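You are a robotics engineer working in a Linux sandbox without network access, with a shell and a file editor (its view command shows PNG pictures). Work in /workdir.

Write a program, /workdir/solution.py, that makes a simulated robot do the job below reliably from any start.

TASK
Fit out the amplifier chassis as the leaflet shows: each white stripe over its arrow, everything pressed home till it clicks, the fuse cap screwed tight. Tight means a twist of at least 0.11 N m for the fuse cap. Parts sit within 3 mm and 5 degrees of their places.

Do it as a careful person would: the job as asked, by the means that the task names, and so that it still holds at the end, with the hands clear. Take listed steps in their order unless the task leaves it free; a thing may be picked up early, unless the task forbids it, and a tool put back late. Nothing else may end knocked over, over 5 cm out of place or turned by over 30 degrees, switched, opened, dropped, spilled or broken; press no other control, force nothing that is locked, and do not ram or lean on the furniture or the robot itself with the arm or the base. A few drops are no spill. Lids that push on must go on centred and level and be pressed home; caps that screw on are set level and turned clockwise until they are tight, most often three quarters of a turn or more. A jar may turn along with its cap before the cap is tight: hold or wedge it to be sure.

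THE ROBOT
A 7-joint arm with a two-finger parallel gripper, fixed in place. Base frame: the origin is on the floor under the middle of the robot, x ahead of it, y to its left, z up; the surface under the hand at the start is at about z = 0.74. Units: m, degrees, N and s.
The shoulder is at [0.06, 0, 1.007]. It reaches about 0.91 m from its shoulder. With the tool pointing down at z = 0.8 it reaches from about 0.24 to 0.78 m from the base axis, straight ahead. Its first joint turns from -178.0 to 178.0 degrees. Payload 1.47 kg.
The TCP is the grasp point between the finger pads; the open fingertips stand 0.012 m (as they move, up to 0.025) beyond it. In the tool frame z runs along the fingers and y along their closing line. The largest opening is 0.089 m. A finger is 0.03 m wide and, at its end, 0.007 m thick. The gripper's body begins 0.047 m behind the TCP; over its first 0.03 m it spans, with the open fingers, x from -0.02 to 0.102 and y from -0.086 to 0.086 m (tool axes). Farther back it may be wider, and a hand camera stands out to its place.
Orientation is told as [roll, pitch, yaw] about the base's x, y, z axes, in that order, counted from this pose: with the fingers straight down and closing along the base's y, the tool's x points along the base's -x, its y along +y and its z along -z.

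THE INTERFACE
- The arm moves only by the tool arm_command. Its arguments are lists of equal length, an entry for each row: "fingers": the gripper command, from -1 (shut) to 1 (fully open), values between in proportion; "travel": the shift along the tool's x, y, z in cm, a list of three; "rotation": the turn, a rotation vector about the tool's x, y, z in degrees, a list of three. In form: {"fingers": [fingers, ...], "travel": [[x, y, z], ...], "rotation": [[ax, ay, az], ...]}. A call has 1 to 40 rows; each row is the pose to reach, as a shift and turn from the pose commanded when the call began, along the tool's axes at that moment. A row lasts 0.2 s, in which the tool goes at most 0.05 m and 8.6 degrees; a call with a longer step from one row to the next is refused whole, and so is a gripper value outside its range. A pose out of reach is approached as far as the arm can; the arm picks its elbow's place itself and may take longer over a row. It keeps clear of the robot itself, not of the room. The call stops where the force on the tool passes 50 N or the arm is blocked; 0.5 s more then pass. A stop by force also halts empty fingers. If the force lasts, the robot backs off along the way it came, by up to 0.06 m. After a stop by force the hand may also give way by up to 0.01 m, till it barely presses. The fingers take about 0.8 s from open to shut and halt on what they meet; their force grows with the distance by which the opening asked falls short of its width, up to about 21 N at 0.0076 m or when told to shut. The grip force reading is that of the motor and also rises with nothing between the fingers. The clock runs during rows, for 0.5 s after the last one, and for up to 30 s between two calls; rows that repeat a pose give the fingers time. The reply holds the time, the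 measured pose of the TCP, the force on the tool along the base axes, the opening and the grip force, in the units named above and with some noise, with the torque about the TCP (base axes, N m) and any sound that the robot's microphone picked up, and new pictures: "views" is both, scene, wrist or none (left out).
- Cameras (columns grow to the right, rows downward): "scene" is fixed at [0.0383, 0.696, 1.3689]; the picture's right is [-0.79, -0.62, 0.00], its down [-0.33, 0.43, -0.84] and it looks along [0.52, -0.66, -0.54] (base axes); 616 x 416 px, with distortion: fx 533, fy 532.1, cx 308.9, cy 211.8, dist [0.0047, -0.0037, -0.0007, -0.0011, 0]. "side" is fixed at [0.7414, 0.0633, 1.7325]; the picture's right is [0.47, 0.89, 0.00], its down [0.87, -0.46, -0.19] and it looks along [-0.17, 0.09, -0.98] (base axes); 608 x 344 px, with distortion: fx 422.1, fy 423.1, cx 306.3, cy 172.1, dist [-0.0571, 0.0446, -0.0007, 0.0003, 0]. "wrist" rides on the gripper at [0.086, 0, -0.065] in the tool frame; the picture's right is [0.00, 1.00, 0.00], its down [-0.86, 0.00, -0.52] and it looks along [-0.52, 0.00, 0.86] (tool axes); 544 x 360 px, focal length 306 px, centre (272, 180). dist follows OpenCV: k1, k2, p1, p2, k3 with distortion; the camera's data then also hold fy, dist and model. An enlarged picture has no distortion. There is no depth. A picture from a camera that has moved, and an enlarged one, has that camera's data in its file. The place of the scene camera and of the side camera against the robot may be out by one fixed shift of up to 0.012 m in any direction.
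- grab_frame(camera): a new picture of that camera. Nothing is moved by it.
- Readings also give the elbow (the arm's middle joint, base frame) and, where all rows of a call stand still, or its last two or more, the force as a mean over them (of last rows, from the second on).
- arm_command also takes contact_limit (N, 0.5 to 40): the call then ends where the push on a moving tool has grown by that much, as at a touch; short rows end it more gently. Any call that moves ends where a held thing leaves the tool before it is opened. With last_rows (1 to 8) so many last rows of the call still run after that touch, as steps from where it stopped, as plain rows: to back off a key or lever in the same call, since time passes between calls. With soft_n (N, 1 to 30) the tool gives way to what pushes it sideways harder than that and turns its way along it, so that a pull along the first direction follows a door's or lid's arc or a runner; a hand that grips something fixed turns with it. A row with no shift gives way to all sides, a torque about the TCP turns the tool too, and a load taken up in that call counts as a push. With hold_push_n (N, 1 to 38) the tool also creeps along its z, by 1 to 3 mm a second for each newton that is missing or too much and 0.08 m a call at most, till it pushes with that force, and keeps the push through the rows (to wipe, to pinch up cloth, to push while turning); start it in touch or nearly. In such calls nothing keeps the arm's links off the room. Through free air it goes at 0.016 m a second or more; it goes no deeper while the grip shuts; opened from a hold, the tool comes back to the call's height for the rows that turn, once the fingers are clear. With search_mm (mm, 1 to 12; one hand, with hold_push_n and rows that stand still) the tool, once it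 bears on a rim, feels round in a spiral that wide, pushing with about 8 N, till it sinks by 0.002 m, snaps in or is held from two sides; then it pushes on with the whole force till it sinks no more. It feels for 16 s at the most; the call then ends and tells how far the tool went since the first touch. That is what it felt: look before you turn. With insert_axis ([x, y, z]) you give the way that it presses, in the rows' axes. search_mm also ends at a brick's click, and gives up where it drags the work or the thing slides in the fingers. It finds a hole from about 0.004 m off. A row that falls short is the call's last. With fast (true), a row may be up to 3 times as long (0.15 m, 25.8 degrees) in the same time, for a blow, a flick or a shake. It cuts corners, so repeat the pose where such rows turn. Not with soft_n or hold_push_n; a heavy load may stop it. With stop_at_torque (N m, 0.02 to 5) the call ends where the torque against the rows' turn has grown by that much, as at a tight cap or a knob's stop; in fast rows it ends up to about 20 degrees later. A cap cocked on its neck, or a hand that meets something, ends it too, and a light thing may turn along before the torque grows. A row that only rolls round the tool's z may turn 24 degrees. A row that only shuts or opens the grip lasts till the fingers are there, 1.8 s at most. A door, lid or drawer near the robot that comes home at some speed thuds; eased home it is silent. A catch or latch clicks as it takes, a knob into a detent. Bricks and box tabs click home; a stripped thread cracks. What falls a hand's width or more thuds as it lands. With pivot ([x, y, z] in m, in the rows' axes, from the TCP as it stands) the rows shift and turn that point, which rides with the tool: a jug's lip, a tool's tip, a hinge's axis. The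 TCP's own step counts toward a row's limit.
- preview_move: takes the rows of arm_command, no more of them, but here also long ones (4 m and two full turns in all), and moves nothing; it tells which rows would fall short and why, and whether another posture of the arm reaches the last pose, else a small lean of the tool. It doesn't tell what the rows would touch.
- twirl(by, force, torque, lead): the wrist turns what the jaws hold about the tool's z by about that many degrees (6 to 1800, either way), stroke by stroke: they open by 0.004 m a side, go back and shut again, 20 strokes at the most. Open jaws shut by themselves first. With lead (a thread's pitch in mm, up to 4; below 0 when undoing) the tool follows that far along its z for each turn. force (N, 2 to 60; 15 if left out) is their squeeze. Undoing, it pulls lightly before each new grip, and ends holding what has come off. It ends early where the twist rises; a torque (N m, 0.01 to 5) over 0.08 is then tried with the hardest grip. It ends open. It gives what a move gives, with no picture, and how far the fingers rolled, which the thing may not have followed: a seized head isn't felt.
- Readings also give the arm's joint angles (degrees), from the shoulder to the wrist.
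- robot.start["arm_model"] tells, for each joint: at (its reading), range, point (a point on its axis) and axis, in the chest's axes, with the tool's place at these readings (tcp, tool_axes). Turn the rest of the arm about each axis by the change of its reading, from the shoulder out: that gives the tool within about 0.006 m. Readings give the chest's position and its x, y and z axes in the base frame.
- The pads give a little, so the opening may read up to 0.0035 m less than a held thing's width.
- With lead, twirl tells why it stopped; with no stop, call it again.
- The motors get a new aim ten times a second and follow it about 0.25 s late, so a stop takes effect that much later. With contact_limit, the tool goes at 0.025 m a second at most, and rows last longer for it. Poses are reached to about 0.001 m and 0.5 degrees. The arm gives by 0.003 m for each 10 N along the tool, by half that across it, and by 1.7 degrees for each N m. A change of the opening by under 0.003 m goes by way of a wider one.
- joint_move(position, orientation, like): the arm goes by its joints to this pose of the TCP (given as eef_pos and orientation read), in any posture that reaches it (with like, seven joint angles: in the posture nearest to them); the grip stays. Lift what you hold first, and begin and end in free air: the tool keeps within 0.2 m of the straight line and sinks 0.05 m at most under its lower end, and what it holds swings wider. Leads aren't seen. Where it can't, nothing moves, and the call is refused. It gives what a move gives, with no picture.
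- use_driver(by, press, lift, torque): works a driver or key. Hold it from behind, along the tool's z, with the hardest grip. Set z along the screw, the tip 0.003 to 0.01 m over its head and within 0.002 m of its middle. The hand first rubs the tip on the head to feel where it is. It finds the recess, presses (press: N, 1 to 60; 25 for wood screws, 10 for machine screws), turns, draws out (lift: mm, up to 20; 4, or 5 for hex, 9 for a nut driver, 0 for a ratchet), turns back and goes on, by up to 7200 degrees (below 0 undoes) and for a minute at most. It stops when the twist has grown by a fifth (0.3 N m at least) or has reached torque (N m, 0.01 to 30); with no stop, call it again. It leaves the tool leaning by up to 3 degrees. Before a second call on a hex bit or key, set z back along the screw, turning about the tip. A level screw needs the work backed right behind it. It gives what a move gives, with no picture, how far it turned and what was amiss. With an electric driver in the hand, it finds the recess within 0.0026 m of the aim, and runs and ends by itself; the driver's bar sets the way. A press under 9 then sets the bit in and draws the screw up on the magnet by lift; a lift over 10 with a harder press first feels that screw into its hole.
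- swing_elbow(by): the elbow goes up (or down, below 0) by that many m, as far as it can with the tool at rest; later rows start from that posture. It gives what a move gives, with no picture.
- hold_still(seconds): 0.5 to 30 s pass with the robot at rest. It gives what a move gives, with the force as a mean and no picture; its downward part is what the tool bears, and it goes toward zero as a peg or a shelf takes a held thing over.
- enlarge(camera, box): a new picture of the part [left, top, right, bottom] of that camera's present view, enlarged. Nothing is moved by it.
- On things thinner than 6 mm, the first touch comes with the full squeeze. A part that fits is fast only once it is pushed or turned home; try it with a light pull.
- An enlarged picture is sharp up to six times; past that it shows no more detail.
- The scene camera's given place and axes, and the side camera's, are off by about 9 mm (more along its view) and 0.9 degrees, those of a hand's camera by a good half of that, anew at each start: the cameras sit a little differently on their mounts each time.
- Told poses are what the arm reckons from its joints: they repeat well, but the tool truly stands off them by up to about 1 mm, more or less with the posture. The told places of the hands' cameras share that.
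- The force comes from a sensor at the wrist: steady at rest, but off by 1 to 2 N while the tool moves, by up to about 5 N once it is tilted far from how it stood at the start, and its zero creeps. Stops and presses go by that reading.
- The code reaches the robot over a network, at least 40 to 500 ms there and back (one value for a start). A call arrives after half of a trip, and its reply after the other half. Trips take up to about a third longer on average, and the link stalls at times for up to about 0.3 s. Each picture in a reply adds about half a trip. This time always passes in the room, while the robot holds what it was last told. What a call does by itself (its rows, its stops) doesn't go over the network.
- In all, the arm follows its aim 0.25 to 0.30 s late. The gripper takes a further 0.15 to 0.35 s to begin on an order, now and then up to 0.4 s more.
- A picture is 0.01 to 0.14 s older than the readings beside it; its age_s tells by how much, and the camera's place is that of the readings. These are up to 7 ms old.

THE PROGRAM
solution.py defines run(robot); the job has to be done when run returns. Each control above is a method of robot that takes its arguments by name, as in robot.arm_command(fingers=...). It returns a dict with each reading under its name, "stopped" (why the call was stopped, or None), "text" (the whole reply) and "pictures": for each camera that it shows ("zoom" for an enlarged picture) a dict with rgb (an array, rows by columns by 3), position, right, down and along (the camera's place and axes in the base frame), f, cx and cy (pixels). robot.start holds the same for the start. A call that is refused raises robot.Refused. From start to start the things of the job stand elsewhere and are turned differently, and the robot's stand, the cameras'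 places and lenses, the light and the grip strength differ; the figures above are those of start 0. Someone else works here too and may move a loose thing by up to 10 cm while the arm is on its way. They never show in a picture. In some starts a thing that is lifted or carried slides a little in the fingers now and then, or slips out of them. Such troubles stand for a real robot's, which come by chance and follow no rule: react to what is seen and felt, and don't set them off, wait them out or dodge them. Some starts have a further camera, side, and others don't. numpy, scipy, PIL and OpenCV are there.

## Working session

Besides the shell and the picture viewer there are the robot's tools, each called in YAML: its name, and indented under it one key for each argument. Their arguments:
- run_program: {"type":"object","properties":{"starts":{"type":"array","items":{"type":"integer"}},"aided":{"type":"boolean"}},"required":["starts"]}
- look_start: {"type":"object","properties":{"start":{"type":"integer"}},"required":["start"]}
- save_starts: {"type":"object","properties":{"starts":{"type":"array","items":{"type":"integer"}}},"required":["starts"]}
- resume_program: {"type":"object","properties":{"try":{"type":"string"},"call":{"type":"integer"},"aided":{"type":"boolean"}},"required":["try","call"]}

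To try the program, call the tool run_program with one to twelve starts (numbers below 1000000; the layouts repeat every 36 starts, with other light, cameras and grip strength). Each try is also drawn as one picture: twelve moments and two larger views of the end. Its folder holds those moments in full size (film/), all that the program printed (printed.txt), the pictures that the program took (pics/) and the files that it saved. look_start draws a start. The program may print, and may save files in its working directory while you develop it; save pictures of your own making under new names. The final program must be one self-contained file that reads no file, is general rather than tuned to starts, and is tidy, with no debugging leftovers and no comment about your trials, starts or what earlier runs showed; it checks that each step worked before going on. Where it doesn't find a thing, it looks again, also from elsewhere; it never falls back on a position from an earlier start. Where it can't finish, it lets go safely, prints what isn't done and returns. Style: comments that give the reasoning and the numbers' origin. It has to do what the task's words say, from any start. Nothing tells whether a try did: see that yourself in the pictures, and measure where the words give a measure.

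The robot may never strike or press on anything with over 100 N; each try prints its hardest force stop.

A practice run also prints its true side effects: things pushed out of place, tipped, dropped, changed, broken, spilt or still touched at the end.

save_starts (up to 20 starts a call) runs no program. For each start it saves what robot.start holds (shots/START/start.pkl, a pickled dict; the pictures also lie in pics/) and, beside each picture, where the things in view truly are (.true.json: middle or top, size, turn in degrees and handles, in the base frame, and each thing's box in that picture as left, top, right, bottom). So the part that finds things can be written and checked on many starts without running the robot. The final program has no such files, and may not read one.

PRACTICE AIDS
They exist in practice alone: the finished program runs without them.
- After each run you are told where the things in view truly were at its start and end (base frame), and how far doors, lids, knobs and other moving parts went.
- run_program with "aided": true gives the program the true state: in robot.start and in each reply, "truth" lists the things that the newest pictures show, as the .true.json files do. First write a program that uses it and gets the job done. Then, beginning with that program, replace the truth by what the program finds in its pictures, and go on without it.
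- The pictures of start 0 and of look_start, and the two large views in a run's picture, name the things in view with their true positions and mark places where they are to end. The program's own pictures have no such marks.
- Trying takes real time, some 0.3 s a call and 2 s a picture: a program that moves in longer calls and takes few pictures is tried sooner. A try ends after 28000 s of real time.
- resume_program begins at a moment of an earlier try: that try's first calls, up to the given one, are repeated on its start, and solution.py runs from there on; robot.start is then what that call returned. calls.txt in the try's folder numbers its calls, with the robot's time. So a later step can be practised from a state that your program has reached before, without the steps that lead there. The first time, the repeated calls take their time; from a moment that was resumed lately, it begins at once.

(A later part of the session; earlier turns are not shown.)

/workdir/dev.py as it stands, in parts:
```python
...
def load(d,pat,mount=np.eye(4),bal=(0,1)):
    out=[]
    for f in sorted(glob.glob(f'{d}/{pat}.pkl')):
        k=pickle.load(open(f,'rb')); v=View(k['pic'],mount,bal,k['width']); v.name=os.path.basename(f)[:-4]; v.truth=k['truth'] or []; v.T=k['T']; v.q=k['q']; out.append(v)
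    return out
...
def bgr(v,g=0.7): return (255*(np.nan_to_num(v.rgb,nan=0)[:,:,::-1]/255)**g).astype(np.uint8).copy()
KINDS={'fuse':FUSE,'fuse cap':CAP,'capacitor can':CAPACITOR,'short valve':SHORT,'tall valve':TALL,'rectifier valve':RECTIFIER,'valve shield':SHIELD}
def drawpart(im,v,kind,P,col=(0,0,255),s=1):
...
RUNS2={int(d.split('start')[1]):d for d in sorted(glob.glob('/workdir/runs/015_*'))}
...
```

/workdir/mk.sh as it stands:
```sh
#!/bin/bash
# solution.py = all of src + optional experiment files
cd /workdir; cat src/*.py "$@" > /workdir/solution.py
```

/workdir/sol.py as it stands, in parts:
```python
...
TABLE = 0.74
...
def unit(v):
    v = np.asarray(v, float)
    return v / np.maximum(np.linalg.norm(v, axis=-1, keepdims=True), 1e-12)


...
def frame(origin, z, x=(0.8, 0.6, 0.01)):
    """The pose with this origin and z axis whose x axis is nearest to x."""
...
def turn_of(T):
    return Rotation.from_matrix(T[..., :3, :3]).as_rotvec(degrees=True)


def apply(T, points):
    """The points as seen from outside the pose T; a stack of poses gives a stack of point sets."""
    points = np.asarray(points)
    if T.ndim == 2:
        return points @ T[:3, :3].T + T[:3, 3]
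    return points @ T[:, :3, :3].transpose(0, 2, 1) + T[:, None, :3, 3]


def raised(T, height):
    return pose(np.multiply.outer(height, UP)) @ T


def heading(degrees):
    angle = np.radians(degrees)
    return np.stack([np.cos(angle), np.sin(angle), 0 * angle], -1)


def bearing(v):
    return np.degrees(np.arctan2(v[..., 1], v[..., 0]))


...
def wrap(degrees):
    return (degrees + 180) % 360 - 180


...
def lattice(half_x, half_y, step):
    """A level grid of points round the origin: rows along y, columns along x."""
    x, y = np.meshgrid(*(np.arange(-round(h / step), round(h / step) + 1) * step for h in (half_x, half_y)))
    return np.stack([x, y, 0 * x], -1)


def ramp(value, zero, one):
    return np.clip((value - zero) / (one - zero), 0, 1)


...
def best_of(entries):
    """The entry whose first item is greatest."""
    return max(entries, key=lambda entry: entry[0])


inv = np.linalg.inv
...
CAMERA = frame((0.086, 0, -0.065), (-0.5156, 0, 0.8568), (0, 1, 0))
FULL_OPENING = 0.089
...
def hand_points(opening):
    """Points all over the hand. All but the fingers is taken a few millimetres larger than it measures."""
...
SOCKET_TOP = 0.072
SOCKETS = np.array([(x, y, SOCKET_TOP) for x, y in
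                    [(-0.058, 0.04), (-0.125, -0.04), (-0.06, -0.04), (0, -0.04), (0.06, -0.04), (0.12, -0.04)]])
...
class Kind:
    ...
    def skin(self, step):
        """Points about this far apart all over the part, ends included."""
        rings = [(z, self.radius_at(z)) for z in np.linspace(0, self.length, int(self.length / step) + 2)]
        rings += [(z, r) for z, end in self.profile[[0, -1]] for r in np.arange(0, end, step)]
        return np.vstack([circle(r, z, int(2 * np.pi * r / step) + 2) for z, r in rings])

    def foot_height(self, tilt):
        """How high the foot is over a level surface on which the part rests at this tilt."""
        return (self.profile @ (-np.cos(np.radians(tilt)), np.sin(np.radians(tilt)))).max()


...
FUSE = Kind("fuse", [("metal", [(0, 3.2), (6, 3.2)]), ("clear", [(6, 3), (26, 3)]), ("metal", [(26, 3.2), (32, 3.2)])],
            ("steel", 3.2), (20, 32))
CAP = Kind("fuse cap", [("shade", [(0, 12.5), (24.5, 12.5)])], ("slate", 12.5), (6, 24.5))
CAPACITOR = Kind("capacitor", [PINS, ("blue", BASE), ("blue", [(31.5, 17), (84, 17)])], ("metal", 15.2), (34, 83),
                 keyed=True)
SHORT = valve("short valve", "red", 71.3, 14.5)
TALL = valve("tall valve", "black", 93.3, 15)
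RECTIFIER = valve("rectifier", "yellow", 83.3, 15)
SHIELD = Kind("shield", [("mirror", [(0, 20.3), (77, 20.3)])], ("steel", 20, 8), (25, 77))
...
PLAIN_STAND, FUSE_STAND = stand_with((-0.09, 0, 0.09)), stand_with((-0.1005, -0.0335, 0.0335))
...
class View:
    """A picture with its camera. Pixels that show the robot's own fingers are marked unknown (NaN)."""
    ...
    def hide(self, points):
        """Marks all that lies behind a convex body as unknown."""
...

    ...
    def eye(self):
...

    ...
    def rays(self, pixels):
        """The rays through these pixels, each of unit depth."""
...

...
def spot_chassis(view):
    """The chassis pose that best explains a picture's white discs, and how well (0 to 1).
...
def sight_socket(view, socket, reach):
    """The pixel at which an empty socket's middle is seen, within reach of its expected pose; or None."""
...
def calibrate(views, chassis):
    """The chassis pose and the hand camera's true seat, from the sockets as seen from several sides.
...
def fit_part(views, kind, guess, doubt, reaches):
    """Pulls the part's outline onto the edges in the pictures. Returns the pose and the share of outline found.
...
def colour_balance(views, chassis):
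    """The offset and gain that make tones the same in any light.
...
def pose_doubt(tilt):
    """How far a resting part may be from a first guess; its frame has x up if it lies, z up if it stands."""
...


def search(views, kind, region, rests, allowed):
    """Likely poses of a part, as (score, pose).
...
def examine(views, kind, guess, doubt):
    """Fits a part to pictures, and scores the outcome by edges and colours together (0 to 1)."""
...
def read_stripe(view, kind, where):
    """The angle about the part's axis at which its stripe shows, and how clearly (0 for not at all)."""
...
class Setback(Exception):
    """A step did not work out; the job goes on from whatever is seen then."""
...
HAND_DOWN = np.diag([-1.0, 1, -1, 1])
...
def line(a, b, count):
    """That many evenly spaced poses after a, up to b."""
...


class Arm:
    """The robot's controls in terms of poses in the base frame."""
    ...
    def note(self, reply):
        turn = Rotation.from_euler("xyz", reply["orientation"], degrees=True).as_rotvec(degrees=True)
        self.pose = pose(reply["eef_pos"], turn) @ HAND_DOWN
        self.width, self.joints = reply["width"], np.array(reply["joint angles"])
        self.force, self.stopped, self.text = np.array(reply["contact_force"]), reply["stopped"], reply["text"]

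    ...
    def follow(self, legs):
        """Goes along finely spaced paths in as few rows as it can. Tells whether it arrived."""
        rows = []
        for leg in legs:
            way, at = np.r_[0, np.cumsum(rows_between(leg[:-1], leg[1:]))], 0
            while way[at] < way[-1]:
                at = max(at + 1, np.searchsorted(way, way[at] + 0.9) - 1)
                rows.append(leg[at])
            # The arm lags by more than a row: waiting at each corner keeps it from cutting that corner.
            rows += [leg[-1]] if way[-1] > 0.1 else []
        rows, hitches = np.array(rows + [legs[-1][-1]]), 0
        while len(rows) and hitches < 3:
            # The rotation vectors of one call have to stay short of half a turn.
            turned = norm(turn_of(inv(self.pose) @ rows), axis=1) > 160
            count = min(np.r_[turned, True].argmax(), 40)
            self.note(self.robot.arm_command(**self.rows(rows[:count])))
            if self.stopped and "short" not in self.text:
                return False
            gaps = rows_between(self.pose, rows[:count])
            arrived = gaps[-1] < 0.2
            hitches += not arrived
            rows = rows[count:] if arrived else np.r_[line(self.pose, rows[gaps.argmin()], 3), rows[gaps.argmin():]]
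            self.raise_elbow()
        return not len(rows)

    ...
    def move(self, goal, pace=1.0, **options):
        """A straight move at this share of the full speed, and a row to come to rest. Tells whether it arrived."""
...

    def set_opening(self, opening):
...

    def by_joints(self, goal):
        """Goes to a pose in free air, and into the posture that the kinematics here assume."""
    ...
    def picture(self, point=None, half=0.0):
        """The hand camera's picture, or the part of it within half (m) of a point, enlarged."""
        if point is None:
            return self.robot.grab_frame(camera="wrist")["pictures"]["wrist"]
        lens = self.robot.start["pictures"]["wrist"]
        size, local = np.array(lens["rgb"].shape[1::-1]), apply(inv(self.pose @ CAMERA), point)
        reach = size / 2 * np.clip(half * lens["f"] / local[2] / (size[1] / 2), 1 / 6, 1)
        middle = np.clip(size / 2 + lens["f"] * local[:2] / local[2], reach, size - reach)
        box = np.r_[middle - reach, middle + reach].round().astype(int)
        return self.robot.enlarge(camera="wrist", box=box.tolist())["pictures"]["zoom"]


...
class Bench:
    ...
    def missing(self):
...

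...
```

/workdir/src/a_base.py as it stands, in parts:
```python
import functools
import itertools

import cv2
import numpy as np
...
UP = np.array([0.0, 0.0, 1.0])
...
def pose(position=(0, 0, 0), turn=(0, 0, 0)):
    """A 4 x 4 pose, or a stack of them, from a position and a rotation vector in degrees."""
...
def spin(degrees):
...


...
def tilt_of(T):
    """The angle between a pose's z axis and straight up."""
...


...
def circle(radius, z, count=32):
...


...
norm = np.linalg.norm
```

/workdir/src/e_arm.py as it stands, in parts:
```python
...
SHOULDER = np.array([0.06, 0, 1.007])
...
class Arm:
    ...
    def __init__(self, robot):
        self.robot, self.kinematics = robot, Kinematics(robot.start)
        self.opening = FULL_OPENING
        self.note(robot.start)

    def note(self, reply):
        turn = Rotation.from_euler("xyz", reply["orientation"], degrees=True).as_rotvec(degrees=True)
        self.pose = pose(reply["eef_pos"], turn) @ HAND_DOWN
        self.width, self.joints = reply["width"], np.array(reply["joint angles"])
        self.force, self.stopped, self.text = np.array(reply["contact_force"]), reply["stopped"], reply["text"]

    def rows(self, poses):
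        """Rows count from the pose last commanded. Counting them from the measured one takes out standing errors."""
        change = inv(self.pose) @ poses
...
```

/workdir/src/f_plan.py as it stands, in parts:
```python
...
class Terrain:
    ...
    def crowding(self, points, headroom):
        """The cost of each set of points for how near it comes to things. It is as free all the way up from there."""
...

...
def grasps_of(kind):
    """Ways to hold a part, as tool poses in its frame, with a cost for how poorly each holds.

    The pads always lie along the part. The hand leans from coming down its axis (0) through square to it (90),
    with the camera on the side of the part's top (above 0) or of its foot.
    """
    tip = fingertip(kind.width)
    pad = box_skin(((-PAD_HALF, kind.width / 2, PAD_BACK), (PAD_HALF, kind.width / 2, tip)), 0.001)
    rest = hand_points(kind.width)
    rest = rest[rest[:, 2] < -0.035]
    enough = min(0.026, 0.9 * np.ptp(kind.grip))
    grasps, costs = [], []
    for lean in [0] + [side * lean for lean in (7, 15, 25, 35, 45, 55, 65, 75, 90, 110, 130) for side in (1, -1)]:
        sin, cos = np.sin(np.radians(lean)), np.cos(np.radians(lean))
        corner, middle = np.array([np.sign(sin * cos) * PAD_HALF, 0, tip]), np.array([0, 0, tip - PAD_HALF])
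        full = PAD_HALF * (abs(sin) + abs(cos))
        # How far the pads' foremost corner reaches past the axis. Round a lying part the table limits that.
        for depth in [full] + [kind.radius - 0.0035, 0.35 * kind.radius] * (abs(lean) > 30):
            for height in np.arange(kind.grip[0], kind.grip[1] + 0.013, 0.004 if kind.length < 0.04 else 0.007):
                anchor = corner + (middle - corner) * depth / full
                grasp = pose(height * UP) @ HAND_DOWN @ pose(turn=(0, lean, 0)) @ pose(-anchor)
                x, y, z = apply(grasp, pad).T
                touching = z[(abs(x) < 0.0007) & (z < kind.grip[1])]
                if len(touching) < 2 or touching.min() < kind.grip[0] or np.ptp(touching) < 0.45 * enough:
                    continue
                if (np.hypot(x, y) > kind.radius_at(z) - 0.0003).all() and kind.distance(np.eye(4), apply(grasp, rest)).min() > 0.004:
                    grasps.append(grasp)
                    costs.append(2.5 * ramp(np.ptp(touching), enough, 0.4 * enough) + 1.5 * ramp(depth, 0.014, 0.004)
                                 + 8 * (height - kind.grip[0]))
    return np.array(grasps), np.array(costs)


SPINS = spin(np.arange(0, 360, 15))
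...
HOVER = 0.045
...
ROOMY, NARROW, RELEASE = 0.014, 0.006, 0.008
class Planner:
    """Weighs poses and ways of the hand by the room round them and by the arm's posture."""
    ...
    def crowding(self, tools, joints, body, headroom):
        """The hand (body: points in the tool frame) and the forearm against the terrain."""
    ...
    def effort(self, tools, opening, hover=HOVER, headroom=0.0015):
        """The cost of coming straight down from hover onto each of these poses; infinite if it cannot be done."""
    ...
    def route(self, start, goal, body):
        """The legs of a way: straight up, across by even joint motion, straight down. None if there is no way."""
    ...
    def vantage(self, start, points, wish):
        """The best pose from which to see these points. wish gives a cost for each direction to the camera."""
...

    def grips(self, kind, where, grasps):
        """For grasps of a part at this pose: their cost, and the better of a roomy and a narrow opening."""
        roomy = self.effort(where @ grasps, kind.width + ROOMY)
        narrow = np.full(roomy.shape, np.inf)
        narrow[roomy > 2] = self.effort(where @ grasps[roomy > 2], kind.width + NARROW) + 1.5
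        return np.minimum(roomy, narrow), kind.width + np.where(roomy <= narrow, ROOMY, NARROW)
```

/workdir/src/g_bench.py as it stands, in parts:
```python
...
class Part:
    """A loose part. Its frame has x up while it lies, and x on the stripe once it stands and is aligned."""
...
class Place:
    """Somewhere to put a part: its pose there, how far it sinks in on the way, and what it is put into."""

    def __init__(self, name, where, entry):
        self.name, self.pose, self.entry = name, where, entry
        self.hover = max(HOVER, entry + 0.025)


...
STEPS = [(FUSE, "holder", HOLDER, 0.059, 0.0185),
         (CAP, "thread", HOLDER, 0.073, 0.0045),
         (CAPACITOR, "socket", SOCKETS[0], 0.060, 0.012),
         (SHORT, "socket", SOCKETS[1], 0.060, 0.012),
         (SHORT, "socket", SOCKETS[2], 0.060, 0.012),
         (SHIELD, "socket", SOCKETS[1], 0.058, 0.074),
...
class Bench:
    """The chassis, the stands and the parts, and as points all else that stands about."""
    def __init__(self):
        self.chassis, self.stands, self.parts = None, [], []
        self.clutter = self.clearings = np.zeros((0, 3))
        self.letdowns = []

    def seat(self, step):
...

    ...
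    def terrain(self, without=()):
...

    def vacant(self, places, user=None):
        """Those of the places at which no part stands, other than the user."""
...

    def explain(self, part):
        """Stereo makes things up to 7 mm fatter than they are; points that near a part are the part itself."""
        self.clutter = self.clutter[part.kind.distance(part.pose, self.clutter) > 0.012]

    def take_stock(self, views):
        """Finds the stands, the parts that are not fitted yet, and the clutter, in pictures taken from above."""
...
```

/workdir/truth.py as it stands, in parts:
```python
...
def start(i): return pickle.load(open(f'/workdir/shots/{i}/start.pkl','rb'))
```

```bash
cd /workdir && python3 - <<'E'
p='/workdir/src/f_plan.py'; s=open(p).read()
s=s.replace('''    """Ways to hold a part, as tool poses in its frame, with a cost for how poorly each holds.
''','''    """Ways to hold a part, as tool poses in its frame, each with a cost for how poorly it holds, and its lean.
''')
s=s.replace("    grasps, costs = [], []\n","    grasps, costs, leans = [], [], []\n")
s=s.replace("                    grasps.append(grasp)\n","                    grasps.append(grasp)\n                    leans.append(lean)\n")
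s=s.replace("return np.array(grasps), np.array(costs)","return np.array(grasps), np.array(costs), np.array(leans)")
a=s.index("    def grips(self")
s=s[:a]+'''    def picks(self, part):
        """All ways to pick a part up: tool poses in its frame, their costs, openings and leans, the cheapest first."""
        grasps, costs, leans = grasps_of(part.kind)
        # Round a lying part, the table leaves the fingers little freedom.
        holds = (SPINS if tilt_of(part.pose) < 70 else spin(np.arange(-20, 21, 10)))[:, None] @ grasps
        roomy = self.effort(part.pose @ holds, part.kind.width + ROOMY)
        narrow = np.full(roomy.shape, np.inf)
        narrow[roomy > 3] = self.effort(part.pose @ holds[roomy > 3], part.kind.width + NARROW) + 1.5
        costs, openings = np.minimum(roomy, narrow) + costs, part.kind.width + np.where(roomy <= narrow, ROOMY, NARROW)
        order = np.unravel_index(np.argsort(costs, None)[:np.isfinite(costs).sum()], costs.shape)
        return holds[order], costs[order], openings[order], leans[order[1]]

    def onward(self, kind, seat, places):
        """For a part that stands in each place, turned by each of the spins: the cost of taking it home from there."""
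        grasps, costs, leans = grasps_of(kind)
        few = [np.where(leans == lean, costs, np.inf).argmin() for lean in set(leans[abs(leans) < 50])]
        holds = SPINS[:, None] @ grasps[few]
        finish = self.effort(seat.pose @ holds, kind.width + RELEASE, seat.hover) + costs[few]
        starts = [self.effort(place.pose @ holds, kind.width + ROOMY) for place in places]
        return [np.array([(np.roll(start, -turn, 0) + finish).min() for turn in range(len(SPINS))]) for start in starts]

    def best_move(self, kind, picks, offers):
        """The cheapest pairing of a pick with a place, as (cost, pick's number, place, the part's pose there).

        offers: places, each with a further cost for each of the spins; infinite where that spin will not do.
        """
        holds, costs, _, leans = picks
        # Where the spin is free, the best few picks of each lean are choice enough.
        few = np.array([i for lean in set(leans) for i in np.flatnonzero(leans == lean)[:3]], int)
        best = (np.inf, None, None, None)
        for place, further in sorted(offers, key=lambda offer: offer[1].min()):
            turns = np.flatnonzero(np.isfinite(further))
            tried = few if len(turns) > 1 else np.arange(len(holds))
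            tried = tried[costs[tried] + further.min() < best[0]]
            if len(tried) and len(turns):
                tools = place.pose @ SPINS[turns, None] @ holds[tried]
                total = self.effort(tools, kind.width + RELEASE, place.hover) + costs[tried] + further[turns, None]
                turn, pick = np.unravel_index(total.argmin(), total.shape)
                if total[turn, pick] < best[0]:
                    best = (total[turn, pick], tried[pick], place, place.pose @ SPINS[turns[turn]])
        return best
'''
open(p,'w').write(s)
p='/workdir/src/e_arm.py'; s=open(p).read()
s=s.replace('''        self.opening = FULL_OPENING
        self.note''','''        self.opening, self.clicked = FULL_OPENING, False
        self.note''')
s=s.replace('''reply["stopped"], reply["text"]
''','''reply["stopped"], reply["text"]
        self.clicked |= bool(re.search(r"heard:[^|\\n]*(snap|click)", self.text))
''')
open(p,'w').write(s)
p='/workdir/src/a_base.py'; s=open(p).read()
s=s.replace("import itertools\n","import itertools\nimport re\n")
open(p,'w').write(s)
p='/workdir/src/g_bench.py'; s=open(p).read()
s=s.replace('''    def explain(self, part):''','''    def spots(self, part, terrain):
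        """Bare places on the mat, within easy reach, at which a part may be set down: standing, or else lying."""
        places, lying = [], not part.upright
        for spot in sorted(self.clearings[::7], key=lambda spot: abs(norm(spot - SHOULDER) - 0.58)):
            if len(places) < 8 and all(norm(spot[:2] - place.pose[:2, 3]) > 0.05 for place in places):
                if terrain.crowding(spot + circle(0.04, 0.012), 0) == 0:
                    places.append(Place("mat", pose(spot + part.kind.foot_height(90 * lying) * UP), 0.0))
        return places

    def explain(self, part):''')
open(p,'w').write(s)
E
```

```text
(no output)
```

```bash
cd /workdir && python3 - <<'E'
p='/workdir/src/f_plan.py'; s=open(p).read()
s=s.replace("tools = place.pose @ SPINS[turns, None] @ holds[tried]","tools = place.poses[turns, None] @ holds[tried]")
s=s.replace("place, place.pose @ SPINS[turns[turn]])","place, place.poses[turns[turn]])")
s=s.replace("SPINS if tilt_of(part.pose) < 70 else","SPINS if abs(tilt_of(part.pose) - 90) > 20 else")
open(p,'w').write(s)
p='/workdir/src/g_bench.py'; s=open(p).read()
s=s.replace('''    """Somewhere to put a part: its pose there, how far it sinks in on the way, and what it is put into."""

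    def __init__(self, name, where, entry):
        self.name, self.pose, self.entry = name, where, entry
''','''    """Somewhere to put a part: what it is, the part's pose there for each spin, and how far it sinks in."""

    def __init__(self, name, where, entry, attitude=np.eye(4)):
        self.name, self.pose, self.poses, self.entry = name, where, where @ SPINS @ attitude, entry
''')
a=s.index("    def spots("); b=s.index("    def explain(")
s=s[:a]+'''    def spots(self, kind, terrain, lying):
        """Bare places on the mat, within easy reach, at which a part may be set down, standing or lying."""
        attitude = frame((-kind.length / 2, 0, kind.radius), (1, 0, 0), UP) if lying else np.eye(4)
        places = []
        for spot in sorted(self.clearings[::7], key=lambda spot: abs(norm(spot - SHOULDER) - 0.58)):
            if len(places) < 8 and all(norm(spot - place.pose[:3, 3]) > 0.05 for place in places):
                if terrain.crowding(spot + circle(0.04, 0.012), 0) == 0:
                    places.append(Place("mat", pose(spot), 0.0, attitude))
        return places

'''+s[b:]
s=s.replace('''        self.letdowns = []
''','''        self.finds, self.letdowns = [], []
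''')
open(p,'w').write(s)
E
cat > src/h_job.py <<'E'


# ---------------------------------------------------------------- the job

class Lost(Setback):
    """Something is not where it was thought to be, so the bench has to be surveyed anew."""


def aimed(point, distance, lean, roll):
    """The tool pose that has the camera look at a point, with the hand leaning outwards and rolled by so much."""
    turned = spin(bearing(point - SHOULDER)) @ pose(turn=(0, -lean, 0)) @ spin(180 + roll) @ HAND_DOWN
    return pose(point - apply(turned @ CAMERA, distance * UP)) @ turned


def squared(grip):
    """A held part's pose in the tool frame once the pads have centred it, with y along the closing line."""
    foot, axis = grip[:3, 3] * (1, 0, 1), grip[:3, 2] * (1, 0, 1)
    return frame(foot, axis, np.cross((0, 1, 0), axis))


class Fitter:
    """Does the job: it looks at a part, moves it one stage nearer home, and looks again until it is there."""

    def __init__(self, robot):
        self.robot, self.arm, self.bench = robot, Arm(robot), Bench()
        self.mount, self.balance = np.eye(4), (0, 1)
        # The part in the hand, and its pose in the tool frame.
        self.held, self.grip = None, None

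    def planner(self, *without):
        return Planner(self.arm.kinematics, self.bench.terrain(without + (self.held,)))

    def go(self, goal):
        body = hand_points(max(self.arm.opening, self.arm.width))
        if self.held:
            body = np.vstack([body, apply(self.grip, self.held.kind.skin(0.008))])
        legs = self.planner().route(self.arm.pose, goal, body)
        if legs is None:
            raise Setback("there is no clear way")
        arrived = self.arm.follow(legs)
        self.check_grip()
        if not arrived:
            raise Setback(f"the arm did not arrive ({self.arm.stopped})")

    # ------------------------------------------------------------ looking

    def view(self, point=None, half=0.0, subject=None):
        """A picture, in which the fingers and all parts in front of the subject count as unknown."""
        view = View(self.arm.picture(point, half), self.mount, self.balance, self.arm.width + 0.002 * bool(self.held))
        for part in self.bench.parts if subject else []:
            if norm(part.middle - view.eye) < norm(subject.middle - view.eye) - 0.015:
                view.hide(apply(part.pose, part.kind.skin(0.01)))
        return view

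    def unfold(self):
        """Gets out of the starting posture, in which the wrist may be near the end of its range."""
        arm = self.arm
        arm.move(raised(arm.pose, max(1.08 - arm.pose[2, 3], 0)))
        arm.move(arm.pose @ spin(-arm.joints[6]))
        arm.by_joints(arm.pose)

    def sweep(self, facing):
        """Pictures straight down from 0.43 m, on three arcs round the robot, each a third of a picture on."""
        pictures, self.arm.opening = [], FULL_OPENING
        for arc, reach in enumerate((0.40, 0.58, 0.76)):
            for aside in np.linspace(-0.27, 0.27, 7)[::(-1)**arc]:
                spot = SHOULDER * (1, 1, 0) + reach * heading(facing + np.degrees(aside / reach)) + TABLE * UP
                self.go(aimed(spot, 0.43, 31, 0))
                pictures.append(self.arm.picture())
        return pictures

    def first_survey(self):
        """Finds the chassis, calibrates the hand camera on its sockets, and takes stock of all round it."""
        bench = self.bench
        score, guess = best_of(spot_chassis(View(picture)) for picture in self.robot.start["pictures"].values())
        bench.chassis = guess if score > 0.6 else pose((0.55, 0, TABLE))
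        self.unfold()
        for aside in (0, 45, -45, 0):
            facing = bearing(bench.chassis[:3, 3] - SHOULDER) + aside * (score < 0.6)
            views = [View(picture, opening=FULL_OPENING) for picture in self.sweep(facing)]
            score, guess = best_of(map(spot_chassis, views))
            bench.chassis = guess if score > 0.6 else bench.chassis
            if score > 0.6 and abs(wrap(bearing(guess[:3, 3] - SHOULDER) - facing)) < 10:
                break
        else:
            raise Setback("the chassis was not found")
        # Only views with the hand rolled tell an error of the camera's seat from an error of the chassis pose.
        middle, rolled = apply(bench.chassis, SOCKET_TOP * UP), []
        for lean, roll in ((15, -90), (25, 0), (15, 90)):
            self.go(aimed(middle, 0.36, lean, roll))
            rolled.append(self.view(middle, 0.13))
        bench.chassis, self.mount, agreed = calibrate(views + rolled, bench.chassis)
        if agreed < 12:
            raise Setback("the sockets were not seen clearly")
        self.balance = colour_balance(views + rolled, bench.chassis)
        for view in views:
            view.balance, view.tones = self.balance, None
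        bench.take_stock(views)

    def survey(self):
        pictures = self.sweep(bearing(self.bench.chassis[:3, 3] - SHOULDER))
        self.bench.take_stock([View(picture, self.mount, self.balance, FULL_OPENING) for picture in pictures])

    def close_up(self, part, earlier, side=None):
        """An enlarged picture of a part from a new direction, and if possible from the side with this bearing."""
        def wish(sights):
            cost = 2 * ramp(norm(sights[:, :2], axis=1), 0.4, 0.2)
            cost += sum(3 * ramp(sights @ unit(view.eye - part.middle), 0.75, 1) for view in earlier)
            return cost if side is None else cost + 6 * ramp(abs(wrap(bearing(sights) - side)), 15, 100)

        self.arm.opening = FULL_OPENING
        spine = apply(part.pose, np.outer((0.3, 0.6, 0.9), part.kind.length * UP))
        self.go(self.planner(part).vantage(self.arm.pose, spine, wish))
        return self.view(part.middle, 0.55 * part.kind.length + 0.02, part)

    def locate(self, part):
        """Makes a part's pose exact from two close-ups, and finds the stripe of one that stands."""
        kind = part.kind
        sides = bearing(part.pose[:3, 0]) + np.array([0, 120, 240]) if kind.keyed and part.upright else [None] * 2
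        views = []
        for side in sides[:2]:
            views.append(self.close_up(part, views, side))
        if part.upright:
            guesses = [pose(part.middle) @ spin(bearing(part.pose[:3, 0])) @ pose(-kind.length / 2 * UP)]
        else:
            guesses = [part.pose, part.pose @ pose(kind.length * UP, (180, 0, 0))]
        fits = [examine(views, kind, guess, pose_doubt(tilt_of(guess))) for guess in guesses]
        if best_of(fits)[0] < 0.5 and not part.pressed:
            region = lattice(0.06, 0.06, 0.002) + part.middle * (1, 1, 0)
            tilt = tilt_of(part.pose)
            rests = [(tilt * (not part.upright), part.pose[2, 3] - kind.foot_height(tilt)), (90, TABLE)]
            fits += search(views, kind, region, rests, lambda point: True)
        score, where = best_of(fits)
        if score < 0.25 and not part.pressed:
            self.bench.letdowns.append((kind, part.middle))
            raise Lost(f"the {kind.name} is not where it was thought to be")
        part.pose = where
        self.bench.explain(part)
        if kind.keyed:
            part.aligned = part.upright and self.find_stripe(part, views)

    def find_stripe(self, part, views):
        """Turns the part's frame so that x is on the stripe, looking from further sides as needed."""
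        kind, around = part.kind, np.arange(0, 360, 10)
        while True:
            facing = np.array([bearing(apply(inv(part.pose), view.eye)) for view in views])
            angles, contrasts = np.array([read_stripe(view, kind, part.pose) for view in views]).T
            # True stripes were measured at a contrast of 0.7 and more, highlights at up to 0.33.
            weights = ramp(contrasts, 0.45, 0.7) * np.cos(np.radians(angles - facing))**4
            angle = angles[weights.argmax()]
            if weights.max() > 0.2 or len(views) == 5:
                part.pose = part.pose @ spin(angle)
                return weights.max() > 0.03
            unseen = around[abs(wrap(around[:, None] - facing)).min(1).argmax()]
            views.append(self.close_up(part, views, bearing(part.pose[:3, 0]) + (angle if weights.max() > 0 else unseen)))

    def sight(self, place, view):
        """How far a place is from where it was thought to be, as seen from here. The arm's own errors cancel in this."""
        if place.name == "hole":
            kind, where = min(self.bench.stands, key=lambda stand: norm(stand[1][:3, 3] - place.pose[:3, 3]))
            seen, share = fit_part([view], kind, where, (2, 2, 0.3, 0.1, 0.1, 0.5), (4, 3, 2, 1.5, 1))
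            return (apply(seen @ inv(where), place.pose[:3, 3]) - place.pose[:3, 3]) * (1, 1, 0) * (share > 0.2)
        shifts, weights = [np.zeros(3)], [1e-9]
        for socket in self.bench.vacant(self.bench.chassis @ pose(SOCKETS), self.held) if place.name != "mat" else []:
            pixel = sight_socket(view, socket, 0.004)
            if pixel is not None:
                ray = view.rays(pixel)
                shifts.append(view.eye + ray * (socket[2, 3] - view.eye[2]) / ray[2] - socket[:3, 3])
                weights.append(1 / (norm(socket[:2, 3] - place.pose[:2, 3]) + 0.03)**2)
        return np.average(shifts, 0, weights)

    def regard_grip(self):
        """Measures how the part now sits between the pads, where it may have slid or swung."""
        held, kind = self.held, self.held.kind
        held.pose = self.arm.pose @ self.grip
        view, square = self.view(held.middle, 0.55 * kind.length + 0.015), squared(self.grip)
        score, where = examine([view], kind, self.arm.pose @ square, (1.5, 0.4, 3, 0.5, 4, 0.01))
        if score > 0.25:
            self.grip = inv(self.arm.pose) @ where @ inv(square) @ self.grip
            held.pose = self.arm.pose @ self.grip

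    # ------------------------------------------------------------ choosing

    def offers(self, part, seat, planner):
        """Where a part may go next, each place with what it would then still cost to bring it home, by spin."""
        kind, every = part.kind, np.ones(len(SPINS))
        offers = []
        if part.aligned and seat.name != "nowhere":
            offers.append((seat, np.r_[0, every[1:] * np.inf] if kind.keyed else 0 * every))
        if kind.keyed:
            holes = self.bench.holes(part)
            for hole, onward in zip(holes, planner.onward(kind, seat, holes)):
                onward = np.minimum(onward, 10)
                offers.append((hole, 3 + (onward if part.aligned else onward.mean() * every)))
        if not kind.keyed and kind is not FUSE:
            offers += [(spot, 7 * every) for spot in self.bench.spots(kind, planner.terrain, lying=False)]
        if not part.upright:
            offers += [(spot, 11 * every) for spot in self.bench.spots(kind, planner.terrain, lying=True)]
        return offers

    def select(self, kind):
        """Of the parts of this kind that are not fitted yet, the one that is easiest to pick up."""
        parts = [part for part in self.bench.parts if part.kind is kind and not part.fitted]
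        if not parts:
            raise Lost(f"no {kind.name} was found")
        return min(parts, key=lambda part: np.r_[self.planner(part).picks(part)[1], 99][0] - 3 * part.upright)

    # ------------------------------------------------------------ handling

    def check_grip(self):
        if self.held and self.arm.width < self.held.kind.width / 2:
            name, self.held = self.held.kind.name, None
            raise Lost(f"the {name} slipped out of the fingers")

    def approach(self, part, hold, opening):
        """Brings the open fingers round a part, after a last look from just above it."""
        arm, kind = self.arm, part.kind
        arm.opening = opening
        self.go(raised(part.pose @ hold, HOVER))
        view = self.view(part.middle, 0.55 * kind.length + 0.015, part)
        score, where = examine([view], kind, part.pose, 0.3 * np.array(pose_doubt(tilt_of(part.pose))))
        if score < 0.15:
            raise Setback(f"the {kind.name} has moved")
        # Only its place is taken from this one picture; two pictures have told its direction better.
        part.pose = pose(kind.middle(where) - part.middle) @ part.pose
        arm.move(raised(part.pose @ hold, HOVER))
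        if not arm.move(part.pose @ hold, 0.1, contact_limit=5):
            arm.move(raised(arm.pose, HOVER), 0.3)
            raise Setback(f"the fingers met something on the way to the {kind.name}")

    def pick(self, part, hold, opening):
        arm, kind = self.arm, part.kind
        self.approach(part, hold, opening)
        arm.set_opening(0)
        # The pads give, so that the opening reads up to 3.5 mm less than the part's width.
        if not -0.006 < arm.width - kind.width < 0.003:
            arm.set_opening(opening)
            arm.move(raised(arm.pose, HOVER), 0.3)
            raise Setback(f"the fingers did not close on the {kind.name}")
        grip = inv(arm.pose) @ part.pose
        square = squared(grip)
        self.held, self.grip, part.pressed = part, frame(square[:3, 3], square[:3, 2], grip[:3, 0]), False
        arm.move(raised(arm.pose, HOVER), 0.15)
        self.check_grip()

    def feel_in(self, tool, place):
        """Lowers the held part into a place, trying round about if it lands on the rim. Tells whether it went in."""
        arm = self.arm
        for offset in np.vstack([np.zeros(3), circle(0.0013, 0, 6), circle(0.0028, 0, 8)]):
            arm.move(pose(offset + (place.entry + 0.004) * UP) @ tool, 0.2, contact_limit=6)
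            arm.move(pose(offset - 0.004 * UP) @ tool, 0.03, contact_limit=4)
            self.check_grip()
            if arm.pose[2, 3] - tool[2, 3] < max(0.55 * place.entry, 0.003):
                return bool(arm.stopped)
        return False

    def put(self, place, goal):
        """Sets the held part down at a pose and lets go; in a socket it is pressed till it clicks."""
        arm, part = self.arm, self.held
        self.go(raised(goal @ inv(self.grip), place.hover))
        self.regard_grip()
        view = self.view()
        view.hide(apply(part.pose, part.kind.skin(0.01)))
        tool = pose(self.sight(place, view)) @ goal @ inv(self.grip)
        arm.move(raised(tool, place.hover))
        arm.clicked = False
        went_in = self.feel_in(tool, place)
        if went_in and place.name == "socket" and not arm.clicked:
            # The sockets click at under 6 N; at about 10 N the part starts to slide in the fingers.
            arm.move(raised(arm.pose, -0.012), 0.02, contact_limit=10)
            went_in = arm.clicked
        if not went_in:
            arm.move(raised(tool, place.hover), 0.2)
            raise Setback(f"the {part.kind.name} did not go into the {place.name}")
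        self.held, part.pose, part.pressed = None, goal, place.name not in ("hole", "mat")
        arm.set_opening(part.kind.width + RELEASE)
        arm.move(raised(arm.pose, HOVER), 0.25)

    def carry(self, part, seat):
        """Moves a part one stage nearer home. If the place will not take it, the next best one has to."""
        planner = self.planner(part)
        picks, offers = planner.picks(part), self.offers(part, seat, planner)
        _, pick, place, goal = planner.best_move(part.kind, picks, offers)
        if place is None:
            raise Setback(f"there is no way to move the {part.kind.name}")
        self.pick(part, picks[0][pick], picks[2][pick])
        for _ in range(4):
            try:
                return self.put(place, goal)
            except Lost:
                raise
            except Setback as setback:
                print(setback)
            offers = [offer for offer in offers if offer[0] is not place]
            in_hand = (inv(self.grip)[None], np.zeros(1), None, np.zeros(1))
            _, _, place, goal = planner.best_move(part.kind, in_hand, offers)
            if place is None:
                break
        raise Setback(f"there is no place for the {part.kind.name}")

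    def tighten(self, cap):
        """Screws the cap down from straight above. 0.15 N m leaves a margin over the 0.11 N m that is asked for."""
        holds, _, openings, leans = self.planner(cap).picks(cap)
        if not len(holds):
            raise Setback("the fuse cap cannot be reached")
        best = abs(leans).argmin()
        self.approach(cap, holds[best], openings[best])
        for _ in range(4):
            self.arm.note(self.robot.twirl(by=720, torque=0.15, lead=1.1))
            tight = "rose to the torque" in self.arm.text
            if tight:
                break
        self.arm.opening = self.arm.width
        self.arm.move(raised(self.arm.pose, HOVER), 0.25)
        if not tight:
            raise Setback("the fuse cap did not get tight")

    def is_home(self, part, seat):
        error = inv(seat.pose) @ part.pose
        turned = abs(bearing(error[:3, 0])) if part.kind.keyed and part.aligned else 0
        return part.pressed and norm(error[:3, 3]) < 0.005 and turned < 3

    def do(self, step):
        kind, part, lost = step[0], None, False
        for _ in range(10):
            try:
                if lost:
                    self.survey()
                    part, lost = None, False
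                seat, part = self.bench.seat(step), part or self.select(kind)
                self.locate(part)
                if self.is_home(part, seat):
                    if kind is CAP:
                        self.tighten(part)
                    part.fitted = True
                    return
                self.carry(part, seat)
            except Setback as setback:
                if self.held:
                    raise
                print(setback)
                lost = isinstance(setback, Lost)
        raise Setback(f"the {kind.name} could not be fitted")


def run(robot):
    fitter, done = Fitter(robot), 0
    try:
        fitter.first_survey()
        for step in STEPS:
            fitter.do(step)
            done += 1
    except Setback as setback:
        print(f"{setback}. Not fitted:", ", ".join(step[0].name for step in STEPS[done:]))
E
cat > t_plan.py <<'E'
from dev import *
class R:
    def __init__(s,st): s.start=st
def bench(s):
    ch,S,P,cl,clr,T=pickle.load(open('tmp/bench%d.pkl'%s,'rb'))
    f=Fitter(R(truth.start(0))); b=f.bench
    b.chassis=ch; b.stands=[(FUSE_STAND if k else PLAIN_STAND,w) for k,w in S]; b.parts=[Part(KINDS[n],w) for n,w in P]; b.clutter=cl; b.clearings=clr
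    for p in b.parts:
        if p.upright: p.pose=pose(p.middle)@pose(-p.kind.length/2*UP)
    return f,T
def one(s):
    f,T=bench(s); b=f.bench; out='%d:'%s; rng=np.random.default_rng(s); t0=time.time()
    for step in STEPS:
        seat=b.seat(step); part=f.select(step[0]); out+='\n  %-6s t%2.0f r%.2f'%(part.kind.name[:6],tilt_of(part.pose),norm((part.middle-SHOULDER)[:2]))
        for it in range(4):
            if part.upright and not part.aligned: part.aligned=True; part.pose=part.pose@spin(rng.uniform(0,360))
            pl=f.planner(part); picks=pl.picks(part); c,i,place,goal=pl.best_move(part.kind,picks,f.offers(part,seat,pl))
            if place is None: out+=' NONE(%d picks)'%len(picks[0]); break
            out+=' ->%s %.1f(pick %.1f lean %d%s)'%(place.name,c,picks[1][i],picks[3][i],' N'*int(picks[2][i]<part.kind.width+.01))
            part.pose=goal
            if place is seat: break
        part.pose=seat.pose; part.fitted=True
    return out+' %.0fs'%(time.time()-t0)
if __name__=='__main__':
    cv2.setNumThreads(1)
    from multiprocessing import Pool
    with Pool(2) as p:
        for o in p.imap(one,[int(a) for a in sys.argv[1:]] or sorted(RUNS2)): print(o,flush=True)
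E
OMP_NUM_THREADS=1 python3 t_plan.py 4 11 23 25
```

```text
4:
  fuse   t 0 r0.49 ->holder 1.3(pick 1.2 lean -7)
  fuse c t 0 r0.39 ->thread 1.0(pick 0.8 lean -7)
  capaci t92 r0.70 ->mat 20.4(pick 9.2 lean 110) ->hole 5.1(pick 0.5 lean 65) ->socket 0.2(pick 0.2 lean 0)
  short  t 0 r0.63 ->socket 0.6(pick 0.6 lean -7)
  short  t 0 r0.65 ->socket 0.6(pick 0.6 lean -7)
  shield t 0 r0.59 ->socket 0.9(pick 0.2 lean 7)
  tall v t90 r0.56 ->hole 11.8(pick 6.7 lean 75) ->socket 0.2(pick 0.2 lean 0)
  tall v t89 r0.84 NONE(0 picks)
  rectif t92 r0.64 ->hole 8.9(pick 2.0 lean 75) ->socket 0.7(pick 0.2 lean 15) 26s
11:
  fuse   t 0 r0.35 ->holder 1.3(pick 1.2 lean -7)
  fuse c t 0 r0.43 ->thread 1.3(pick 1.0 lean -15)
  capaci t92 r0.43 ->hole 9.9(pick 5.5 lean 55) ->socket 0.2(pick 0.2 lean 0)
  short  t 0 r0.52 ->socket 0.6(pick 0.6 lean 7)
  short  t 0 r0.53 ->socket 0.6(pick 0.6 lean 7)
  shield t 0 r0.53 ->socket 1.7(pick 0.2 lean 0)
  tall v t90 r0.43 ->hole 9.1(pick 4.1 lean 75) ->socket 0.2(pick 0.2 lean 0)
  tall v t88 r0.82 NONE(0 picks)
  rectif t90 r0.66 ->hole 7.3(pick 2.0 lean 75) ->socket 0.4(pick 0.2 lean 0) 24s
23:
  fuse   t 0 r0.50 ->holder 1.3(pick 1.2 lean 7)
  fuse c t 0 r0.66 ->thread 1.2(pick 1.0 lean 7)
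  capaci t92 r0.52 ->hole 8.2(pick 2.4 lean 75) ->socket 0.2(pick 0.2 lean 0)
  short  t 0 r0.42 ->socket 0.6(pick 0.6 lean 7)
  short  t 0 r0.52 ->socket 1.0(pick 0.7 lean -15)
  shield t 0 r0.41 ->socket 0.9(pick 0.2 lean 7)
  tall v t90 r0.52 ->hole 6.4(pick 1.8 lean 65) ->socket 0.2(pick 0.2 lean 0)
  tall v t91 r0.82 NONE(0 picks)
  rectif t91 r0.43 ->hole 10.0(pick 4.0 lean 75) ->socket 0.4(pick 0.2 lean 0) 23s
25:
  fuse   t 0 r0.47 ->holder 1.3(pick 1.2 lean 7)
  fuse c t 0 r0.81 ->thread 1.9(pick 1.0 lean 45)
  capaci t92 r0.87 NONE(0 picks)
  short  t 0 r0.43 ->socket 0.6(pick 0.5 lean 15)
  short  t 0 r0.48 ->socket 0.6(pick 0.6 lean 7)
  shield t 0 r0.56 ->socket 1.8(pick 0.2 lean 15)
  tall v t91 r0.54 ->hole 11.8(pick 7.3 lean 65 N) ->socket 0.2(pick 0.2 lean 0)
  tall v t90 r0.79 NONE(0 picks)
  rectif t93 r0.45 ->hole 10.9(pick 6.1 lean 65 N) ->socket 0.4(pick 0.2 lean 0) 19s
```

```bash
cd /workdir && python3 - <<'E'
p='/workdir/src/f_plan.py'; s=open(p).read()
s=s.replace("+ 8 * (height - kind.grip[0]))","+ 8 * (height - kind.grip[0]) + 0.3 * (lean != 0))")
open(p,'w').write(s)
E
cat > exp/dbg.py <<'E'


# ======== debug wrapper (development only)
import pickle,time,traceback
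np.set_printoptions(precision=1,suppress=True,linewidth=200)
_N={FUSE:'fuse',CAP:'fuse cap',CAPACITOR:'capacitor can',SHORT:'short valve',TALL:'tall valve',RECTIFIER:'rectifier valve',SHIELD:'valve shield'}
class _D: truth=[]; clock=0; n=0; pics=0; f=None; log=open('log.txt','w'); short=[]; last=None
def L(*a):
    _D.log.write('%4d %4.0f p%d '%(_D.n,_D.clock,_D.pics)+' '.join(str(x) for x in a)+'\n'); _D.log.flush()
class _Robot:
    def __init__(s,r): s.r=r; s.start=r.start; s.Refused=r.Refused
    def __getattr__(s,name):
        def call(**k):
            res=getattr(s.r,name)(**k); _D.n+=1
            if res.get('pictures'):
                _D.pics+=1; _D.truth=res.get('truth') or []; _D.last=res
            _D.clock=res.get('clock',_D.clock)
            extra=[t for t in res['text'].split(' | ') if ':' not in t or t.startswith(('heard','stopped','strokes','fingers rolled')) or 'short' in t]
            extra=[t[:110] for t in extra if 'changed by as much' not in t]
            if name not in('grab_frame','enlarge') and (extra or name!='arm_command'): L('  ',name,extra,res.get('joint angles'))
            return res
        return call
def err(kind,where,keyed=False):
    G=[t for t in _D.truth if t['name']==_N.get(kind) and 'centre' in t]
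    if not G: return ''
    g=min(G,key=lambda t:norm(kind.middle(where)-t['centre']))
    s='err%s tilt %.1f/%s'%((kind.middle(where)-g['centre'])*1e3,tilt_of(where),g.get('tilt'))
    if g.get('tilt',0)>45: s+=' dir %.1f'%((bearing(where[:3,2])-g['yaw'])%180-90)
    elif keyed: s+=' stripe %.1f'%wrap(bearing(where[:3,0])-g['yaw']+90)
    return s
def _wrap(cls,name,after=None,before=None):
    old=getattr(cls,name)
    def new(self,*a,**k):
        if before: before(self,*a,**k)
        try: r=old(self,*a,**k)
        except Setback as e:
            if not hasattr(e,'seen'): e.seen=1; L('!!',name,e); _D.short.append('%d:%s'%(_D.n,e))
            raise
        if after: after(self,r,*a,**k)
        return r
    setattr(cls,name,new)
_ex=examine; _scores=[]
def examine(views,kind,guess,doubt):
    r=_ex(views,kind,guess,doubt); _scores.append(r[0]); return r
def sc():
    s='sc '+' '.join('%.2f'%x for x in _scores[:2])+(' ..%.2f'%max(_scores[2:]) if len(_scores)>2 else ''); _scores.clear(); return s
def dump(f,name):
    b=f.bench
    pickle.dump(dict(chassis=b.chassis,stands=[(k is FUSE_STAND,w) for k,w in b.stands],parts=[(_N[p.kind],p.pose,p.aligned,p.pressed,p.fitted) for p in b.parts],clutter=b.clutter.astype(np.float32),clearings=b.clearings,mount=f.mount,balance=f.balance,held=b.parts.index(f.held) if f.held else None,grip=f.grip,pose=f.arm.pose),open(name,'wb'))
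def _stock(b,r,views):
    _scores.clear(); L('stock',[(p.kind.name[:6],int(tilt_of(p.pose))) for p in b.parts if not p.fitted],'missing',[k.name for k in b.missing()],len(b.stands))
_wrap(Bench,'take_stock',_stock)
def _do(f,step): dump(f,'state%d.pkl'%_D.n); L('== step',step[0].name)
_wrap(Fitter,'do',before=_do)
_wrap(Fitter,'locate',lambda f,r,p:L('locate',p.kind.name,sc(),err(p.kind,p.pose,p.kind.keyed),'aligned' if p.aligned else '',(p.middle*1e3).round()),lambda f,p:_scores.clear())
_wrap(Fitter,'approach',lambda f,r,p,h,o:L('approach',sc(),err(p.kind,p.pose),'open %.0f'%((o-p.kind.width)*1e3),'miss',(f.arm.pose[:3,3]-(p.pose@h)[:3,3])*1e3,f.arm.joints),lambda f,*a:_scores.clear())
_wrap(Fitter,'pick',lambda f,r,*a:L('picked w %.1f'%(f.arm.width*1e3)))
def _g0(f): _D.g=f.grip; _scores.clear()
_wrap(Fitter,'regard_grip',lambda f,r:L('grip',sc(),'moved',(f.held.kind.middle(f.grip)-f.held.kind.middle(_D.g))*1e3,turn_of(f.grip@inv(_D.g)),err(f.held.kind,f.held.pose,f.held.kind.keyed and f.held.aligned)),_g0)
_wrap(Fitter,'sight',lambda f,r,*a:L('sight',r*1e3))
def _f0(f,*a): _D.n0=_D.n
_wrap(Fitter,'feel_in',lambda f,r,tool,place:L('feel',place.name,r,'probes',(_D.n-_D.n0)/2,(f.arm.pose[:3,3]-tool[:3,3])*1e3,'F',f.arm.force,'click',f.arm.clicked),_f0)
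_wrap(Planner,'best_move',lambda s,r,kind,picks,offers:L('plan',*(['%.1f pick %.1f lean %d'%(r[0],picks[1][r[1]],picks[3][r[1]]),r[2].name,(r[3][:3,3]*1e3).round()] if r[2] else ['NONE',len(picks[0])])))
_wrap(Fitter,'is_home',lambda f,r,p,seat:p.pressed and L('home',r,(inv(seat.pose)@p.pose)[:3,3]*1e3,'turn %.1f'%bearing((inv(seat.pose)@p.pose)[:3,0])))
for _n in ('go','put','carry','tighten','first_survey'): _wrap(Fitter,_n)
_rs=read_stripe
def read_stripe(view,kind,where):
    r=_rs(view,kind,where); L('   stripe %.1f c%.2f facing %.0f'%(*r,bearing(apply(inv(where),view.eye)))); return r
_run=run
def run(robot):
    global print
    print=lambda *a:None
    t0=time.process_time()
    try: _run(_Robot(robot))
    except Exception: L(traceback.format_exc()); _D.short.append(traceback.format_exc()[-300:])
    import builtins; builtins.print('calls',_D.n,'pics',_D.pics,'cpu %.0f'%(time.process_time()-t0),_D.short[:8])
E
./mk.sh exp/dbg.py && python3 -c "import solution"
```

```text
(no output)
```

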